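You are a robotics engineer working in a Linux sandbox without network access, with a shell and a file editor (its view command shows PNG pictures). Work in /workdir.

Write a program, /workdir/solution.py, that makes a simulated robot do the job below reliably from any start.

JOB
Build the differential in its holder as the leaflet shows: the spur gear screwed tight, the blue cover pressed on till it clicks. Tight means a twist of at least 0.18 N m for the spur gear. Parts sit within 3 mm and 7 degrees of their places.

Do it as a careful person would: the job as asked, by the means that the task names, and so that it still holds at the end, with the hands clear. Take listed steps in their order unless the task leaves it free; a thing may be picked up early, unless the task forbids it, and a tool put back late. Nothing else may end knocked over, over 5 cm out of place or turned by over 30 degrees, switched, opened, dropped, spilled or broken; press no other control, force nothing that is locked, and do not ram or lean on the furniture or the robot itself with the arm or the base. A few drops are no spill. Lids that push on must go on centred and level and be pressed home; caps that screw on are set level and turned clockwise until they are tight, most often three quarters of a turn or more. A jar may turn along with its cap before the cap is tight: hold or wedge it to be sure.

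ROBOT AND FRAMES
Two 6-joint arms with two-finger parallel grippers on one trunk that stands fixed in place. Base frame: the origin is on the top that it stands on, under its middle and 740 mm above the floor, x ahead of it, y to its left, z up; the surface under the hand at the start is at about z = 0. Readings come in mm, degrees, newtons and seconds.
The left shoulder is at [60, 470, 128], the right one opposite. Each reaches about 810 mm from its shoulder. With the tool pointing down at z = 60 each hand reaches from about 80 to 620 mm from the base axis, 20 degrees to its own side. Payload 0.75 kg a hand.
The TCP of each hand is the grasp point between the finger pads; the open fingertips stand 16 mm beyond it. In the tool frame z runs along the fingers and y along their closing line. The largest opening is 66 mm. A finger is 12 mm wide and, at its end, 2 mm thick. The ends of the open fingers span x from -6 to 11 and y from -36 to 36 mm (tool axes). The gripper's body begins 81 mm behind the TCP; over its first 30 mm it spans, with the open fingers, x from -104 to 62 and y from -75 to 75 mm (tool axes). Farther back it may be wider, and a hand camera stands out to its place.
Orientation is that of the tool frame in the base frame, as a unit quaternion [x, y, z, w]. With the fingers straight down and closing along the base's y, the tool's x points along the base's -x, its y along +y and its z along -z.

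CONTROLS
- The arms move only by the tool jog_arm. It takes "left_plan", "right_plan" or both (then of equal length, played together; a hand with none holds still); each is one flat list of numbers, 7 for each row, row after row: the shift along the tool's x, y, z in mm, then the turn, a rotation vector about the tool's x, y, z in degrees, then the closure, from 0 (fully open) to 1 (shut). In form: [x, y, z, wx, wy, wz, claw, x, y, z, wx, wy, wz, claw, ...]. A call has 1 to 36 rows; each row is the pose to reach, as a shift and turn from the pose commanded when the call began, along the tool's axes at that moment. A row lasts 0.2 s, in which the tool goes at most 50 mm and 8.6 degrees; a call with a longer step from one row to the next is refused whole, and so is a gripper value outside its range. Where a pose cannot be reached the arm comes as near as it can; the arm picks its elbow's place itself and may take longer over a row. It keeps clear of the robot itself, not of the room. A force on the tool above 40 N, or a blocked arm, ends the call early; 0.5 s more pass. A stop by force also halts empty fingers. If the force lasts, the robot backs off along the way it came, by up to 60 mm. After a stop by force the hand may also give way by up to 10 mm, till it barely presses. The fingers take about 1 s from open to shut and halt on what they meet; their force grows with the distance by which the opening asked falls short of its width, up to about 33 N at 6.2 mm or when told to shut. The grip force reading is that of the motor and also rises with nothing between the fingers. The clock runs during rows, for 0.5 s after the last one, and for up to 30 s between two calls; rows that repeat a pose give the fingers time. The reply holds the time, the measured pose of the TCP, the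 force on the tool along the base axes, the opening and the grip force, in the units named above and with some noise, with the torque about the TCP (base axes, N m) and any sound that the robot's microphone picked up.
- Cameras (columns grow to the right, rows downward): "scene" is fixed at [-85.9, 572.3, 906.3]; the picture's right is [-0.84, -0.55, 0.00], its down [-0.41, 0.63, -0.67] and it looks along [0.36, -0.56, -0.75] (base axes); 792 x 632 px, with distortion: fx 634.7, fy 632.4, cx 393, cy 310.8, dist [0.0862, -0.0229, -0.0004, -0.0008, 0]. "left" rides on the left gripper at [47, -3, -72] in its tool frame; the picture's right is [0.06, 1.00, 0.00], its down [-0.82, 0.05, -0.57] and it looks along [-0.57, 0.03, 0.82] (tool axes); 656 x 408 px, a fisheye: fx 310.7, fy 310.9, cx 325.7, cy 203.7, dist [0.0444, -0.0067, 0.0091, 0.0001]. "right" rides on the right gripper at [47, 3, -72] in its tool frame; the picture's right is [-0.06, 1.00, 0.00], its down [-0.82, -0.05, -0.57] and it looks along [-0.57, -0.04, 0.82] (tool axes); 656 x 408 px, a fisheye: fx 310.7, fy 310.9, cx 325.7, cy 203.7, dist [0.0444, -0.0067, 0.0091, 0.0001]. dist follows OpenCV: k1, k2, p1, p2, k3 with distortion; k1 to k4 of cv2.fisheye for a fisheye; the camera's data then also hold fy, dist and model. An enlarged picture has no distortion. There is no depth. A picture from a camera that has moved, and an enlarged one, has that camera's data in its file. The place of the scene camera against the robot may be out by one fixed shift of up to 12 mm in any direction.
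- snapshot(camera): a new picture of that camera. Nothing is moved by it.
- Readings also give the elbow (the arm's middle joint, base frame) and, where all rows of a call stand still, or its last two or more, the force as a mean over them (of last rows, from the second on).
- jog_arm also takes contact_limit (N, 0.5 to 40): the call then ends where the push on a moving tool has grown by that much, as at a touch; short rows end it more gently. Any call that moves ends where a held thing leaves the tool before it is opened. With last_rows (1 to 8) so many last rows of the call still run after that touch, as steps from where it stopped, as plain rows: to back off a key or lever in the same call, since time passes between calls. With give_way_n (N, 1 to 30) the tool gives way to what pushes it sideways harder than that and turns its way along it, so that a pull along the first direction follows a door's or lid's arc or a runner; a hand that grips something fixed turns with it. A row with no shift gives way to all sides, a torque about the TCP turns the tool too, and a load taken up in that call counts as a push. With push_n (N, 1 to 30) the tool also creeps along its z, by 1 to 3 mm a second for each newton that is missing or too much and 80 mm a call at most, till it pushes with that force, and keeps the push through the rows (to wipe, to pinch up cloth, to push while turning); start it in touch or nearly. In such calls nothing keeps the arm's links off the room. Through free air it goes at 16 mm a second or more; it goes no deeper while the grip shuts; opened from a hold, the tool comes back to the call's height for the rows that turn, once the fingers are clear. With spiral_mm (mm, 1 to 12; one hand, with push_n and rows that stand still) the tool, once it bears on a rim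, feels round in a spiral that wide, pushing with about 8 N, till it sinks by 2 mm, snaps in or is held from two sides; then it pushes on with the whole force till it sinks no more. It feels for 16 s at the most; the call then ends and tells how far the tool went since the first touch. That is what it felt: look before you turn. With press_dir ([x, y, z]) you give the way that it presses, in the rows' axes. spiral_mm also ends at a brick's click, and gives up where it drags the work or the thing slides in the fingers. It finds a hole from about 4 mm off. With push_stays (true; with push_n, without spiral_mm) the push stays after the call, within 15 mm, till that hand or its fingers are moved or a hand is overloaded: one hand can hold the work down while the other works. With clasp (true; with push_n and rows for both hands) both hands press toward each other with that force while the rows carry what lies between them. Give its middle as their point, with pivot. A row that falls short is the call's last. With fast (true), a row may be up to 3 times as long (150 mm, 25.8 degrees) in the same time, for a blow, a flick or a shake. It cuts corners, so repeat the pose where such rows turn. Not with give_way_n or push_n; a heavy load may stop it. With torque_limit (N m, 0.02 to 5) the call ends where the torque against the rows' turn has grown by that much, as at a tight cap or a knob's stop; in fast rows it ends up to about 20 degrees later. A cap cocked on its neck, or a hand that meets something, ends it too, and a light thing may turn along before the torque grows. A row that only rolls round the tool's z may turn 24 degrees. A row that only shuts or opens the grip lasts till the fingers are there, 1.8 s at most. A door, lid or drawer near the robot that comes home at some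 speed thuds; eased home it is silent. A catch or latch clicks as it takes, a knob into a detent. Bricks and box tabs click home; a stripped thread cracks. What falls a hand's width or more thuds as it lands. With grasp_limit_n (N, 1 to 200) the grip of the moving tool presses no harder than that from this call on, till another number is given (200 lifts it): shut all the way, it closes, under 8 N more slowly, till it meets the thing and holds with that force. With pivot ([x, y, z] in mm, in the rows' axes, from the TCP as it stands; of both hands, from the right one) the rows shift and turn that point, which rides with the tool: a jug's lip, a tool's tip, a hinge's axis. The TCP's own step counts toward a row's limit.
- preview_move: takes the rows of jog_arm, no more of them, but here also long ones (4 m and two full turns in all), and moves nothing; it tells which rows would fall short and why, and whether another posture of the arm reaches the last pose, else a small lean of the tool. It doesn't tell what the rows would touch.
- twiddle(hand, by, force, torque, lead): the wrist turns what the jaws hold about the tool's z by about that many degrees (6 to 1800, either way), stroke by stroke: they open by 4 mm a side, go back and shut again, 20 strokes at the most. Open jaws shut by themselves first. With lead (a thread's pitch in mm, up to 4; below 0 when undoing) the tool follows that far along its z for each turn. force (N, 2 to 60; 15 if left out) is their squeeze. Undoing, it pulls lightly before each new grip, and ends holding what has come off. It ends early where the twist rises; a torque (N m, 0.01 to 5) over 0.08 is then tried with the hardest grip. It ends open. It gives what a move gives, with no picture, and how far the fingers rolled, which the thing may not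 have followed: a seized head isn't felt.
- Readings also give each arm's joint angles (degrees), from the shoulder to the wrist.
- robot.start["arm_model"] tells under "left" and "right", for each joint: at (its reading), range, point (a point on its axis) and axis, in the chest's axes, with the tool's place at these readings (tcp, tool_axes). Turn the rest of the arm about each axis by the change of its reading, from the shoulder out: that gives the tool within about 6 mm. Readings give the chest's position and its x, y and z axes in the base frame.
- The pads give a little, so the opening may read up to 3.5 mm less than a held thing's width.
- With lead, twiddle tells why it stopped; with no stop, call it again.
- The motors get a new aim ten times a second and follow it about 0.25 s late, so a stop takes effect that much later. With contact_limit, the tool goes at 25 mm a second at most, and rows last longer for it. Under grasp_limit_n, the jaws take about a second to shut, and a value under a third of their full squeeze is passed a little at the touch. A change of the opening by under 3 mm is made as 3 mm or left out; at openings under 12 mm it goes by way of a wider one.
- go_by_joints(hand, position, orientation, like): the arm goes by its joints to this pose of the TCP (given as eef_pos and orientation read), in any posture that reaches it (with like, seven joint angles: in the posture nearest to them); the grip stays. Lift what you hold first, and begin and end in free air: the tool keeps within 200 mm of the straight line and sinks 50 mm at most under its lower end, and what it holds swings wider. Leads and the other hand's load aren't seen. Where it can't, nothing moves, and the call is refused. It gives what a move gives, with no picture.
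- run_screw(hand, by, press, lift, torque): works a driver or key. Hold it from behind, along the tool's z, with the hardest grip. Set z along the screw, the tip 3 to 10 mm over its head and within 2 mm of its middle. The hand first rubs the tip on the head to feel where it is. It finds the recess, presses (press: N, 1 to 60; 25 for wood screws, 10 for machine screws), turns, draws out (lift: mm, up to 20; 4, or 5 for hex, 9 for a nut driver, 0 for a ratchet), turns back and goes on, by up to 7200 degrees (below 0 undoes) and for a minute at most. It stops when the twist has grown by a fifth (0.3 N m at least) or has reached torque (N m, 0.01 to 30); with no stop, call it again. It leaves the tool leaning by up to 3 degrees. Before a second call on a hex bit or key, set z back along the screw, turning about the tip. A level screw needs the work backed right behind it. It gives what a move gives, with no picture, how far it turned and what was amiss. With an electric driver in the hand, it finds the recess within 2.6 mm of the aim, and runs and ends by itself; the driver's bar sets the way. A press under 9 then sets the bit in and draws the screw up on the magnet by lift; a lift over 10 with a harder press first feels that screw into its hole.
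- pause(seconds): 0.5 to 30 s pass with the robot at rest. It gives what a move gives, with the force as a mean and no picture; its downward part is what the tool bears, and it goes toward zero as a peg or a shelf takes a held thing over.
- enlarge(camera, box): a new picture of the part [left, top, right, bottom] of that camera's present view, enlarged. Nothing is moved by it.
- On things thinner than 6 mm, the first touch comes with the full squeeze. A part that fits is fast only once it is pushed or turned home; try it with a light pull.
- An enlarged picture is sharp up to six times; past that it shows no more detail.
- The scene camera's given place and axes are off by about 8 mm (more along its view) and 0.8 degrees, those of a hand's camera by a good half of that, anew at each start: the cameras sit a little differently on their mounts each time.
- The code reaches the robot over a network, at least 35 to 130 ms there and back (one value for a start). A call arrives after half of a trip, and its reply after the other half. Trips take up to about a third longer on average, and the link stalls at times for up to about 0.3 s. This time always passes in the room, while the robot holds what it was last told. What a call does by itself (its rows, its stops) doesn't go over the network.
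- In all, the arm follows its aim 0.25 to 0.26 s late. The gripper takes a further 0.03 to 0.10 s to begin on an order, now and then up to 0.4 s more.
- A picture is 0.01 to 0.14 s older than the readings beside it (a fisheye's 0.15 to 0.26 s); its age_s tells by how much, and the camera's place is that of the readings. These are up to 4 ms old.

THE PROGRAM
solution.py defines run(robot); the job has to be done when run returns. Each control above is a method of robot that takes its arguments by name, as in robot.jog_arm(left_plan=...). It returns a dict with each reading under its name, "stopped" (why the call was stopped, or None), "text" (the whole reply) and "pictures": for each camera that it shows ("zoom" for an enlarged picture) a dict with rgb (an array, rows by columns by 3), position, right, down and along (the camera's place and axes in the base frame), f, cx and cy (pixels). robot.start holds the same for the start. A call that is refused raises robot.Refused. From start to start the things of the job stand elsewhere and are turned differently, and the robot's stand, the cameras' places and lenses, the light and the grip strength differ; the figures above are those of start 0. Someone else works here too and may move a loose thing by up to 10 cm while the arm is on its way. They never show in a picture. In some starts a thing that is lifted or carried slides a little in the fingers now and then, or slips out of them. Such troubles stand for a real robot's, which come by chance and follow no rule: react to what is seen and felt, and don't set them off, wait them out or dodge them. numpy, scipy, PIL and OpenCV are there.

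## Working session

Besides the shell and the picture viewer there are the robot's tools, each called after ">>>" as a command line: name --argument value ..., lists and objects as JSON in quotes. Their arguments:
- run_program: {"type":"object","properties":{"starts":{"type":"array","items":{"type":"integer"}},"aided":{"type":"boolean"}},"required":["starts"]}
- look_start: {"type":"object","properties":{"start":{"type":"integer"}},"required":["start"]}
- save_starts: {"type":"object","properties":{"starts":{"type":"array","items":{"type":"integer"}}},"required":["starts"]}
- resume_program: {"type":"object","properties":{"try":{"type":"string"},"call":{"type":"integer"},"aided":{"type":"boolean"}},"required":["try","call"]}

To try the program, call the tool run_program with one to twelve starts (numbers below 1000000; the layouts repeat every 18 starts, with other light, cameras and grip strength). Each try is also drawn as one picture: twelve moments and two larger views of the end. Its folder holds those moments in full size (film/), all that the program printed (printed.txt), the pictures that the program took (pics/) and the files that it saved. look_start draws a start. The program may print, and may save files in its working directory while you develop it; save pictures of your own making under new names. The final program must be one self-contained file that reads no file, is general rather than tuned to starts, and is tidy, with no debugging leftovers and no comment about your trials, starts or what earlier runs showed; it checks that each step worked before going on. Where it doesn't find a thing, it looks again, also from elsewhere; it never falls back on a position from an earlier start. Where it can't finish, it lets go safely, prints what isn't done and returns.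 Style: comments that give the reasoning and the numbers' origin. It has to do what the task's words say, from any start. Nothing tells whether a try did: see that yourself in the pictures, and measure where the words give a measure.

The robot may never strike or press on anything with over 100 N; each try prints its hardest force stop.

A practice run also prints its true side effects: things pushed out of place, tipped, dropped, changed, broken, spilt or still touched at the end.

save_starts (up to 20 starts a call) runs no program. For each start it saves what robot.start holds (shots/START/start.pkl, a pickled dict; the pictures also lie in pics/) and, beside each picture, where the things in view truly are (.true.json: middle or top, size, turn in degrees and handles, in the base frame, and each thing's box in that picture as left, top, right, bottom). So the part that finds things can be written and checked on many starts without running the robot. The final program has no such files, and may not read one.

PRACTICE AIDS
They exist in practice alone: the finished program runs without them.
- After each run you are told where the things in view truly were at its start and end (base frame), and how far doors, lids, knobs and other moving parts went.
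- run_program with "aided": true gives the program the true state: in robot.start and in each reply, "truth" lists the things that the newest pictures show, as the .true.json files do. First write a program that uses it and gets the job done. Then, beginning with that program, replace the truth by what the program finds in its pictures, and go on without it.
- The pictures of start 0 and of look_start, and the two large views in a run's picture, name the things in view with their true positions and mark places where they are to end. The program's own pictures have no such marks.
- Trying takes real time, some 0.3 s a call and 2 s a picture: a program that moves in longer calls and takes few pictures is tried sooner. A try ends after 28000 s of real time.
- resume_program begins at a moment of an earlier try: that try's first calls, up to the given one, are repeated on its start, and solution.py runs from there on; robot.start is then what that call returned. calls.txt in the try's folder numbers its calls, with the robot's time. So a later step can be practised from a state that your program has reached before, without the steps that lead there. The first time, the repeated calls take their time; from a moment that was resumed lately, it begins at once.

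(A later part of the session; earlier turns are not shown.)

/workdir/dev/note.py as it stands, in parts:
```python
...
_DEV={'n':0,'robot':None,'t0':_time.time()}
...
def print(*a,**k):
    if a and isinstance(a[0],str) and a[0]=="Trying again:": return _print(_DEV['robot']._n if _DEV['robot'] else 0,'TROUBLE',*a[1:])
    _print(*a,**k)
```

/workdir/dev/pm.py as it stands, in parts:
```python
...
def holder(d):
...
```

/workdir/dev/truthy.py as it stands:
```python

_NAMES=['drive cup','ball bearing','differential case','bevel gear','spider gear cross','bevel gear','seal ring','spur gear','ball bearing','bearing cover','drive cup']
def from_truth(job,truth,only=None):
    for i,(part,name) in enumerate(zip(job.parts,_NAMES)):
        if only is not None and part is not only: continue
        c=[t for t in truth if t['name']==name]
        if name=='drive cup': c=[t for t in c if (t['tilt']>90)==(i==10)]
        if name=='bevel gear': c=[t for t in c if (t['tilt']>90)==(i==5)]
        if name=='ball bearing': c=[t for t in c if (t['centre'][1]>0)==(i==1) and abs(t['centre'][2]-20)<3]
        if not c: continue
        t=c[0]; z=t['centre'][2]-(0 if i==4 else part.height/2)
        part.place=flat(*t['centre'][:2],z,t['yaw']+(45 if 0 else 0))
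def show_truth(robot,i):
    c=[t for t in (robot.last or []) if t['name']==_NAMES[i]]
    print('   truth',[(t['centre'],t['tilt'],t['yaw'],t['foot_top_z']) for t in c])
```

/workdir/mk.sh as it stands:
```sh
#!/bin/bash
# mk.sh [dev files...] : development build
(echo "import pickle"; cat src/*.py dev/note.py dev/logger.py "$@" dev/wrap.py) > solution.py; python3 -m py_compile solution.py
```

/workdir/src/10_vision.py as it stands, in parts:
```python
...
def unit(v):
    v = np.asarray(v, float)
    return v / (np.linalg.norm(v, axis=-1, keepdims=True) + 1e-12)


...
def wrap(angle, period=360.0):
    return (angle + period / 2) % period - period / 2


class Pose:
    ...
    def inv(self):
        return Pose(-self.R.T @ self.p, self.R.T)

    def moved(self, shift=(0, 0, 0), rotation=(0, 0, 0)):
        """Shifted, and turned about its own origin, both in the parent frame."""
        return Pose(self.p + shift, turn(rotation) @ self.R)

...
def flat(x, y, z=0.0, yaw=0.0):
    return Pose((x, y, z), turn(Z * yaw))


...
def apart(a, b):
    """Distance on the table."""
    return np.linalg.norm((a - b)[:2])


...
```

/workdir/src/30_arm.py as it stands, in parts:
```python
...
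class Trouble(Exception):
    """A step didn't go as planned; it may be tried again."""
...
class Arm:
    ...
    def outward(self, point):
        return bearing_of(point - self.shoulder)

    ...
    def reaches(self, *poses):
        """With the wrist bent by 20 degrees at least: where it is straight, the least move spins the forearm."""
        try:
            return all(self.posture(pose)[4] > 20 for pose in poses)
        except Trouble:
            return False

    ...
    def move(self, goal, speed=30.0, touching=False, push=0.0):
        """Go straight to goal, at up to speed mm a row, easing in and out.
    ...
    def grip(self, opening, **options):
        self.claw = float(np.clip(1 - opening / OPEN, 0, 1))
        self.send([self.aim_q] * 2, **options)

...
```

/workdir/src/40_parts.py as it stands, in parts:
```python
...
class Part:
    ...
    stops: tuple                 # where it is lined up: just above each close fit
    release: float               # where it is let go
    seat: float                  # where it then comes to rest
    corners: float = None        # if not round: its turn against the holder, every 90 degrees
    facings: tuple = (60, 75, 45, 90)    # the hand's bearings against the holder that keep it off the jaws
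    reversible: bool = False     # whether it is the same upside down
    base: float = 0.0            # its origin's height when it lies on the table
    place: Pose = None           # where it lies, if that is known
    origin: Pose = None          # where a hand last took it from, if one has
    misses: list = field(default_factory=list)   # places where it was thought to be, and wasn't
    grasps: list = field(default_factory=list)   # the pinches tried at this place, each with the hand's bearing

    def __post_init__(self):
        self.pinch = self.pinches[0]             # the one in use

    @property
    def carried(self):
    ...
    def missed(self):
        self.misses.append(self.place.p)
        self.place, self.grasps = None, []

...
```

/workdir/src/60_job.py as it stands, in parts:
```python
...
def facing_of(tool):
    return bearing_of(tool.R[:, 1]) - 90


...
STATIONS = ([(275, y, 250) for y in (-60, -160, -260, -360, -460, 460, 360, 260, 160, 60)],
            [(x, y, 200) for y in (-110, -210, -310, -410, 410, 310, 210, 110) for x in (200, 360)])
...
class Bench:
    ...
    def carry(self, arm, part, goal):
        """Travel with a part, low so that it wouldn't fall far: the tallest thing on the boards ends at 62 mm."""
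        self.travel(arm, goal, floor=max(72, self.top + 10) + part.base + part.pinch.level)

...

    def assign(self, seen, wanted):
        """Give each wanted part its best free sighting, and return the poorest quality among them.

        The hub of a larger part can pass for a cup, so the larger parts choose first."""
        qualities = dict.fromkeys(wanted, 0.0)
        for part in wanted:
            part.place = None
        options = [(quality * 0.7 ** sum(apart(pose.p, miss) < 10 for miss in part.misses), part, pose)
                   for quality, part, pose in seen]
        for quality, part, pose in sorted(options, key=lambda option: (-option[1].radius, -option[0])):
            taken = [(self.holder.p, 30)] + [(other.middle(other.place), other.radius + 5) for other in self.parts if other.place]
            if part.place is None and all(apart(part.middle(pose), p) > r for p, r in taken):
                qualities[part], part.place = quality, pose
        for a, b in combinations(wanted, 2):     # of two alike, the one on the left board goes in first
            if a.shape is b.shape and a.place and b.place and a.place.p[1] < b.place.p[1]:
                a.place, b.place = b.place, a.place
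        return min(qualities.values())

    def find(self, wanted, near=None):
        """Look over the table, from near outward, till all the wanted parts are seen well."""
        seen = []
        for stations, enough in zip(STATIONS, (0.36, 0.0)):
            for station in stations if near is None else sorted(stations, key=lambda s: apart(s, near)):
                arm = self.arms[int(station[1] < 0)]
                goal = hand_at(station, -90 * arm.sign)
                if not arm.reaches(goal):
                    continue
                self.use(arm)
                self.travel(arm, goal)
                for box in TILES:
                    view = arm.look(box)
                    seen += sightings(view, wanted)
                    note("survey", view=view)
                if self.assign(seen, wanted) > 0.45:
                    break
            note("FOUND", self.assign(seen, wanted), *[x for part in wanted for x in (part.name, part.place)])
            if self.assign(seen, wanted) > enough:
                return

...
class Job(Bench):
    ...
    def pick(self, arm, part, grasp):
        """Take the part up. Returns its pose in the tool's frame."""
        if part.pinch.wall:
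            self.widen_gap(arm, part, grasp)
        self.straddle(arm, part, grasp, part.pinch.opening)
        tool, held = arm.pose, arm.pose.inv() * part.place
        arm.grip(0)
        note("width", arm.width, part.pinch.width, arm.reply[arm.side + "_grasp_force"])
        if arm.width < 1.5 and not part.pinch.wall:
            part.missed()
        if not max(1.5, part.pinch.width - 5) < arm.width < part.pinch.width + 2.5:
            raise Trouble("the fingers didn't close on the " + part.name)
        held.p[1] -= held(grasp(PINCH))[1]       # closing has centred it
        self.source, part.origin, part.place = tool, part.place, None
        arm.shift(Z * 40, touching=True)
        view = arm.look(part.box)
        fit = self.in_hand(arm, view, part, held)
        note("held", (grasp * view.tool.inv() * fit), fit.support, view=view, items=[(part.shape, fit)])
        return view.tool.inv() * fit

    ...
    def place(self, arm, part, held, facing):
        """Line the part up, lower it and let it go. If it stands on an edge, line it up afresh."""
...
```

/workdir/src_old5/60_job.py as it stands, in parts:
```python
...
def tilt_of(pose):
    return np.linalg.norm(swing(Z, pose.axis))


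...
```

```bash
cd /workdir && python3 - <<'EOF'
p='src/60_job.py'; s=open(p).read()
s=s.replace("self.source, part.origin, part.place = tool, part.place, None","self.source, part.origin, part.place = tool, part.origin or part.place, None")
s=s.replace('''    def assign(self, seen, wanted):''','''    def doubts(self, part, pose):
        """How many things speak against a sighting: misses there, a seat that was emptied, or the leaflet's print."""
        middle = part.middle(pose)
        seats = [other.origin.p for other in self.parts if other.carried and (other is not part or tilt_of(pose) > 35)]
        return sum(apart(middle, p) < 10 for p in part.misses + seats) + 2 * (middle[0] > self.holder.p[0] + 200)

    def assign(self, seen, wanted):''')
s=s.replace('''        options = [(quality * 0.7 ** sum(apart(pose.p, miss) < 10 for miss in part.misses), part, pose)
                   for quality, part, pose in seen]
''','''        options = [(quality * 0.7 ** self.doubts(part, pose), part, pose) for quality, part, pose in seen]
''')
s=s.replace("zip(STATIONS, (0.36, 0.0))","zip(STATIONS, (0.25 if wanted[0].carried else 0.36, 0.0))")
open(p,'w').write(s)
p='src/40_parts.py'; s=open(p).read()
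s=s.replace("# where a hand last took it from, if one has","# where a hand first took it from, if one has")
s=s.replace("self.misses.append(self.place.p)","self.misses.append(self.middle(self.place))")
open(p,'w').write(s)
EOF
cat > dev/e14.py <<'EOF'

# dev: the whole job, with forced drops in the first lift or early in the carry
def _truth_of(job,i):
    r=_DEV['robot']; c=[t for t in (r.last or []) if t['name']==_NAMES[i] and apart(np.array(t['centre']),job.holder.p)>3]
    return [(np.round(t['centre']).astype(int).tolist(),round(t['tilt']),round(t['yaw'])) for t in c]
_place=Job.place
def _dropping(job,arm,part,held,facing):
    r=_DEV['robot']; i=job.parts.index(part)
    rng=_DEV.setdefault('rng',np.random.default_rng(int(r.start['left_eef_pos'][0]*10)+_DEV.get('seed',0)))
    if not hasattr(part,'todo'): part.todo=_DEV['count'](rng,i)
    elif hasattr(part,'n0'): print(r._n,'RECOVERED',r._n-part.n0); _DEV['res'].append(r._n-part.n0); del part.n0
    if part.todo<=0: return _place(job,arm,part,held,facing)
    part.todo-=1; claw=1-min(66,arm.width+8)/66; origin=part.origin.p
    def tool_at(p):
        o=[flat(*p,a)*held.inv() for a in range(0,360,15)]
        o=[t for t in o if arm.reaches(t,t.moved(Z*40))]
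        return min(o,key=lambda t:abs(wrap(facing_of(t)-facing_of(arm.pose)))+0.5*abs(wrap(facing_of(t)-arm.outward(t.p))),default=None)
    way=(job.holder.p-origin)*[1,1,0]; far=max(0,1-60/np.linalg.norm(way))
    lift=rng.random()<_DEV['lift']; tool=None
    for share in np.arange(0 if lift else rng.uniform(0,0.8)*far,1,0.05):
        p=origin+share*way; p[2]=origin[2]+rng.uniform(15,40) if lift and share==0 else max(72,job.top+10)+part.base
        tool=tool_at(p)
        if tool is not None: break
    job.carry(arm,part,tool)
    goal=tool.moved(Z*14) if lift and share==0 else tool.moved(unit(way)*min(60,max(15,np.linalg.norm(way)*(1-share)-45)))
    print(r._n,'DROP',part.name,'lift' if lift and share==0 else 'carry',p.round())
    _DEV['drop']=(0.1,claw); part.n0=r._n
    try: arm.move(goal,speed=45,touching=True)
    except Trouble as why: print('  drop move:',why); _DEV.pop('drop',0); arm.grip(min(66,arm.width+8))
    arm.claw=claw; r.pause(seconds=1.0)
    r.snapshot(camera='scene'); print('   lies',_truth_of(job,i))
    raise Trouble('DROPPED')
Job.place=_dropping
_run0=run
def run(robot):
    _DEV['res']=[]; _run0(robot); job=_DEV['job']; print('built',len(job.built),'calls per recovery',*_DEV['res'])
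_DEV.update(lift=0.35,count=lambda rng,i: 2 if i in(0,10) else int(rng.random()<0.7))
EOF
./mk.sh dev/truthy.py dev/e14.py
```

```text
(no output)
```

>>> run_program --starts '[146,147,148,149,150,151]' --aided true

```text
start 146: the program ran to its end; ended at 68 s after 35 calls; force stops 0; side effects: none; picture: runs/045_start146/film.png
truly, at the start (base frame, mm): drive cup middle [181.0, -66.0, 23.0], turned 158.0 degrees; ball bearing middle [297.0, 195.0, 20.0], turned -94.0 degrees; differential case middle [394.0, 289.0, 27.0], turned -140.0 degrees; bevel gear middle [381.0, 190.0, 22.0], turned -94.0 degrees; spider gear cross middle [316.0, 109.0, 18.0], turned -47.0 degrees; bevel gear middle [245.0, -183.0, 20.0], turned -74.0 degrees; seal ring middle [348.0, -244.0, 18.0], turned -74.0 degrees; ball bearing middle [268.0, -266.0, 20.0], turned -74.0 degrees; drive cup middle [291.0, -349.0, 32.0], turned -74.0 degrees; spur gear middle [372.0, -126.0, 16.0], turned 52.0 degrees; bearing cover middle [371.0, -326.0, 18.0], turned -74.0 degrees; parts board middle [308.0, -255.0, 16.0], turned -74.0 degrees; parts board middle [339.0, 193.0, 11.0], turned -94.0 degrees; differential leaflet middle [602.0, 68.0, 133.0], turned -93.0 degrees; diff shims pack middle [335.0, -565.0, 15.0], turned -101.0 degrees; gaskets pack middle [450.0, -560.0, 15.0], turned -83.0 degrees
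truly, at the end (base frame, mm): drive cup middle [181.0, -66.0, 23.0], turned 158.0 degrees; ball bearing middle [297.0, 195.0, 20.0], turned -94.0 degrees; differential case middle [394.0, 289.0, 27.0], turned -140.0 degrees; bevel gear middle [381.0, 190.0, 22.0], turned -94.0 degrees; spider gear cross middle [316.0, 109.0, 18.0], turned -47.0 degrees; bevel gear middle [245.0, -183.0, 20.0], turned -74.0 degrees; seal ring middle [348.0, -244.0, 18.0], turned -74.0 degrees; ball bearing middle [268.0, -266.0, 20.0], turned -74.0 degrees; drive cup middle [291.0, -349.0, 32.0], turned -74.0 degrees; spur gear middle [372.0, -126.0, 16.0], turned 52.0 degrees; bearing cover middle [371.0, -326.0, 18.0], turned -74.0 degrees; paste tub middle [335.0, 500.0, 20.0], turned -85.0 degrees; grease tub middle [450.0, 510.0, 20.0], turned -95.0 degrees; parts board middle [308.0, -255.0, 16.0], turned -74.0 degrees; parts board middle [339.0, 193.0, 11.0], turned -94.0 degrees; diff oil middle [590.0, 410.0, 54.0], turned -85.0 degrees
CRASH TypeError("sightings() missing 1 required positional argument: 'before'")

start 147: the program ran to its end; ended at 69 s after 35 calls; force stops 0; side effects: none; picture: runs/045_start147/film.png
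truly, at the start (base frame, mm): drive cup middle [401.0, -55.0, 23.0], turned -120.0 degrees; ball bearing middle [261.0, 278.0, 20.0], turned -103.0 degrees; differential case middle [111.0, 220.0, 19.0], turned 100.0 degrees; bevel gear middle [343.0, 259.0, 22.0], turned -103.0 degrees; spider gear cross middle [336.0, 365.0, 16.0], turned 157.0 degrees; bevel gear middle [215.0, -131.0, 20.0], turned -116.0 degrees; seal ring middle [252.0, -245.0, 18.0], turned -116.0 degrees; ball bearing middle [176.0, -208.0, 20.0], turned -116.0 degrees; drive cup middle [138.0, -285.0, 32.0], turned -116.0 degrees; spur gear middle [225.0, 73.0, 16.0], turned -177.0 degrees; bearing cover middle [213.0, -322.0, 18.0], turned -116.0 degrees; parts board middle [214.0, -227.0, 16.0], turned -116.0 degrees; parts board middle [302.0, 268.0, 11.0], turned -103.0 degrees; differential leaflet middle [562.0, -55.0, 133.0], turned -100.0 degrees; diff shims pack middle [285.0, -515.0, 15.0], turned -101.0 degrees; gaskets pack middle [400.0, -510.0, 15.0], turned -83.0 degrees
truly, at the end (base frame, mm): drive cup middle [401.0, -55.0, 23.0], turned -120.0 degrees; ball bearing middle [261.0, 278.0, 20.0], turned -103.0 degrees; differential case middle [111.0, 220.0, 19.0], turned 100.0 degrees; bevel gear middle [343.0, 259.0, 22.0], turned -103.0 degrees; spider gear cross middle [336.0, 365.0, 16.0], turned 157.0 degrees; bevel gear middle [215.0, -131.0, 20.0], turned -116.0 degrees; seal ring middle [252.0, -245.0, 18.0], turned -116.0 degrees; ball bearing middle [176.0, -208.0, 20.0], turned -116.0 degrees; drive cup middle [138.0, -285.0, 32.0], turned -116.0 degrees; spur gear middle [225.0, 73.0, 16.0], turned -177.0 degrees; bearing cover middle [213.0, -322.0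, 18.0], turned -116.0 degrees; parts board middle [302.0, 268.0, 11.0], turned -103.0 degrees; paste tub middle [285.0, 550.0, 20.0], turned -85.0 degrees; grease tub middle [400.0, 560.0, 20.0], turned -95.0 degrees; parts board middle [214.0, -227.0, 16.0], turned -116.0 degrees; diff oil middle [540.0, 460.0, 54.0], turned -85.0 degrees
CRASH TypeError("sightings() missing 1 required positional argument: 'before'")

start 148: the program ran to its end; ended at 71 s after 35 calls; force stops 0; side effects: none; picture: runs/045_start148/film.png
truly, at the start (base frame, mm): drive cup middle [190.0, -124.0, 23.0], turned -102.0 degrees; ball bearing middle [214.0, 245.0, 20.0], turned -67.0 degrees; differential case middle [223.0, 9.0, 19.0], turned -151.0 degrees; bevel gear middle [292.0, 278.0, 22.0], turned -67.0 degrees; spider gear cross middle [377.0, 171.0, 11.0], turned 40.0 degrees; bevel gear middle [347.0, -99.0, 20.0], turned -90.0 degrees; seal ring middle [430.0, -186.0, 18.0], turned -90.0 degrees; ball bearing middle [346.0, -185.0, 20.0], turned -90.0 degrees; drive cup middle [345.0, -271.0, 32.0], turned -90.0 degrees; spur gear middle [392.0, -361.0, 11.0], turned 12.0 degrees; bearing cover middle [429.0, -272.0, 18.0], turned -90.0 degrees; differential leaflet middle [595.0, -81.0, 133.0], turned -92.0 degrees; parts board middle [388.0, -185.0, 16.0], turned -90.0 degrees; parts board middle [253.0, 262.0, 11.0], turned -67.0 degrees; diff shims pack middle [335.0, -515.0, 15.0], turned -101.0 degrees; gaskets pack middle [450.0, -510.0, 15.0], turned -83.0 degrees
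truly, at the end (base frame, mm): drive cup middle [190.0, -124.0, 23.0], turned -102.0 degrees; ball bearing middle [214.0, 245.0, 20.0], turned -67.0 degrees; differential case middle [223.0, 9.0, 19.0], turned -151.0 degrees; bevel gear middle [292.0, 278.0, 22.0], turned -67.0 degrees; spider gear cross middle [377.0, 171.0, 11.0], turned 40.0 degrees; bevel gear middle [347.0, -99.0, 20.0], turned -90.0 degrees; seal ring middle [430.0, -186.0, 18.0], turned -90.0 degrees; ball bearing middle [346.0, -185.0, 20.0], turned -90.0 degrees; drive cup middle [345.0, -271.0, 32.0], turned -90.0 degrees; spur gear middle [392.0, -361.0, 11.0], turned 12.0 degrees; bearing cover middle [429.0, -272.0, 18.0], turned -90.0 degrees; paste tub middle [335.0, 550.0, 20.0], turned -85.0 degrees; parts board middle [253.0, 262.0, 11.0], turned -67.0 degrees; grease tub middle [450.0, 560.0, 20.0], turned -95.0 degrees; parts board middle [388.0, -185.0, 16.0], turned -90.0 degrees; diff oil middle [590.0, 460.0, 54.0], turned -85.0 degrees
CRASH TypeError("sightings() missing 1 required positional argument: 'before'")

start 149: the program ran to its end; ended at 72 s after 35 calls; force stops 0; side effects: none; picture: runs/045_start149/film.png
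truly, at the start (base frame, mm): drive cup middle [154.0, 43.0, 23.0], turned 102.0 degrees; ball bearing middle [199.0, 286.0, 20.0], turned -104.0 degrees; differential case middle [324.0, 3.0, 19.0], turned -48.0 degrees; bevel gear middle [280.0, 266.0, 22.0], turned -104.0 degrees; spider gear cross middle [326.0, 336.0, 15.0], turned -95.0 degrees; bevel gear middle [185.0, -114.0, 20.0], turned -110.0 degrees; seal ring middle [235.0, -223.0, 18.0], turned -110.0 degrees; ball bearing middle [156.0, -195.0, 20.0], turned -110.0 degrees; drive cup middle [127.0, -276.0, 32.0], turned -110.0 degrees; spur gear middle [264.0, -142.0, 23.0], turned -110.0 degrees; bearing cover middle [206.0, -304.0, 18.0], turned -110.0 degrees; differential leaflet middle [499.0, 72.0, 133.0], turned -98.0 degrees; gaskets pack middle [350.0, -510.0, 15.0], turned -83.0 degrees; drive pins pack middle [460.0, -515.0, 15.0], turned -83.0 degrees; body clips pack middle [550.0, -430.0, 15.0], turned -101.0 degrees; diff shims pack middle [235.0, -515.0, 15.0], turned -101.0 degrees
truly, at the end (base frame, mm): drive cup middle [154.0, 43.0, 23.0], turned 102.0 degrees; ball bearing middle [199.0, 286.0, 20.0], turned -104.0 degrees; differential case middle [324.0, 3.0, 19.0], turned -48.0 degrees; bevel gear middle [280.0, 266.0, 22.0], turned -104.0 degrees; spider gear cross middle [326.0, 336.0, 15.0], turned -95.0 degrees; bevel gear middle [185.0, -114.0, 20.0], turned -110.0 degrees; seal ring middle [235.0, -223.0, 18.0], turned -110.0 degrees; ball bearing middle [156.0, -195.0, 20.0], turned -110.0 degrees; drive cup middle [127.0, -276.0, 32.0], turned -110.0 degrees; spur gear middle [264.0, -142.0, 23.0], turned -110.0 degrees; bearing cover middle [206.0, -304.0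, 18.0], turned -110.0 degrees; diff oil middle [490.0, 460.0, 54.0], turned -85.0 degrees; grease tub middle [350.0, 560.0, 20.0], turned -95.0 degrees; diff oil middle [512.0, 512.0, 54.0], turned -92.0 degrees; parts board middle [240.0, 276.0, 11.0], turned -104.0 degrees; differential leaflet middle [499.0, 72.0, 133.0], turned -98.0 degrees
CRASH TypeError("sightings() missing 1 required positional argument: 'before'")

start 150: the program ran to its end; ended at 70 s after 35 calls; force stops 0; side effects: none; picture: runs/045_start150/film.png
truly, at the start (base frame, mm): drive cup middle [117.0, 92.0, 23.0], turned 175.0 degrees; ball bearing middle [252.0, 122.0, 20.0], turned -87.0 degrees; differential case middle [279.0, 353.0, 19.0], turned -107.0 degrees; bevel gear middle [336.0, 126.0, 22.0], turned -87.0 degrees; spider gear cross middle [337.0, 254.0, 11.0], turned -161.0 degrees; bevel gear middle [252.0, -258.0, 20.0], turned -91.0 degrees; seal ring middle [334.0, -345.0, 18.0], turned -91.0 degrees; ball bearing middle [250.0, -344.0, 20.0], turned -91.0 degrees; drive cup middle [249.0, -430.0, 32.0], turned -91.0 degrees; spur gear middle [184.0, -385.0, 11.0], turned -161.0 degrees; bearing cover middle [333.0, -431.0, 18.0], turned -91.0 degrees; parts board middle [294.0, 124.0, 11.0], turned -87.0 degrees; parts board middle [292.0, -345.0, 16.0], turned -91.0 degrees; body clips pack middle [600.0, -530.0, 15.0], turned -101.0 degrees; gaskets pack middle [400.0, -610.0, 15.0], turned -83.0 degrees; drive pins pack middle [510.0, -615.0, 15.0], turned -83.0 degrees
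truly, at the end (base frame, mm): drive cup middle [117.0, 92.0, 23.0], turned 175.0 degrees; ball bearing middle [252.0, 122.0, 20.0], turned -87.0 degrees; differential case middle [279.0, 353.0, 19.0], turned -107.0 degrees; bevel gear middle [336.0, 126.0, 22.0], turned -87.0 degrees; spider gear cross middle [337.0, 254.0, 11.0], turned -161.0 degrees; bevel gear middle [252.0, -258.0, 20.0], turned -91.0 degrees; seal ring middle [334.0, -345.0, 18.0], turned -91.0 degrees; ball bearing middle [250.0, -344.0, 20.0], turned -91.0 degrees; drive cup middle [249.0, -430.0, 32.0], turned -91.0 degrees; spur gear middle [184.0, -385.0, 11.0], turned -161.0 degrees; bearing cover middle [333.0, -431.0, 18.0], turned -91.0 degrees; paste tub middle [285.0, 450.0, 20.0], turned -85.0 degrees; grease tub middle [400.0, 460.0, 20.0], turned -95.0 degrees; diff oil middle [540.0, 360.0, 54.0], turned -85.0 degrees; parts board middle [294.0, 124.0, 11.0], turned -87.0 degrees; diff oil middle [562.0, 412.0, 54.0], turned -92.0 degrees
CRASH TypeError("sightings() missing 1 required positional argument: 'before'")

start 151: the program ran to its end; ended at 70 s after 35 calls; force stops 0; side effects: none; picture: runs/045_start151/film.png
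truly, at the start (base frame, mm): drive cup middle [249.0, 39.0, 23.0], turned -65.0 degrees; ball bearing middle [224.0, 267.0, 20.0], turned -99.0 degrees; differential case middle [406.0, 62.0, 19.0], turned -108.0 degrees; bevel gear middle [307.0, 254.0, 22.0], turned -99.0 degrees; spider gear cross middle [265.0, 335.0, 18.0], turned 162.0 degrees; bevel gear middle [294.0, -135.0, 20.0], turned -79.0 degrees; seal ring middle [392.0, -204.0, 18.0], turned -79.0 degrees; ball bearing middle [310.0, -220.0, 20.0], turned -79.0 degrees; drive cup middle [326.0, -304.0, 32.0], turned -79.0 degrees; spur gear middle [227.0, -27.0, 11.0], turned -7.0 degrees; bearing cover middle [409.0, -288.0, 18.0], turned -79.0 degrees; parts board middle [265.0, 261.0, 11.0], turned -99.0 degrees; parts board middle [351.0, -212.0, 16.0], turned -79.0 degrees; differential leaflet middle [618.0, 53.0, 133.0], turned -89.0 degrees; diff shims pack middle [335.0, -515.0, 15.0], turned -101.0 degrees
truly, at the end (base frame, mm): drive cup middle [249.0, 39.0, 23.0], turned -65.0 degrees; ball bearing middle [224.0, 267.0, 20.0], turned -99.0 degrees; differential case middle [406.0, 62.0, 19.0], turned -108.0 degrees; bevel gear middle [307.0, 254.0, 22.0], turned -99.0 degrees; spider gear cross middle [265.0, 335.0, 18.0], turned 162.0 degrees; bevel gear middle [294.0, -135.0, 20.0], turned -79.0 degrees; seal ring middle [392.0, -204.0, 18.0], turned -79.0 degrees; ball bearing middle [310.0, -220.0, 20.0], turned -79.0 degrees; drive cup middle [326.0, -304.0, 32.0], turned -79.0 degrees; spur gear middle [227.0, -27.0, 11.0], turned -7.0 degrees; bearing cover middle [409.0, -288.0, 18.0], turned -79.0 degrees; paste tub middle [335.0, 550.0, 20.0], turned -85.0 degrees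; parts board middle [265.0, 261.0, 11.0], turned -99.0 degrees; parts board middle [351.0, -212.0, 16.0], turned -79.0 degrees; grease tub middle [450.0, 560.0, 20.0], turned -95.0 degrees; diff oil middle [590.0, 460.0, 54.0], turned -85.0 degrees
CRASH TypeError("sightings() missing 1 required positional argument: 'before'")
```

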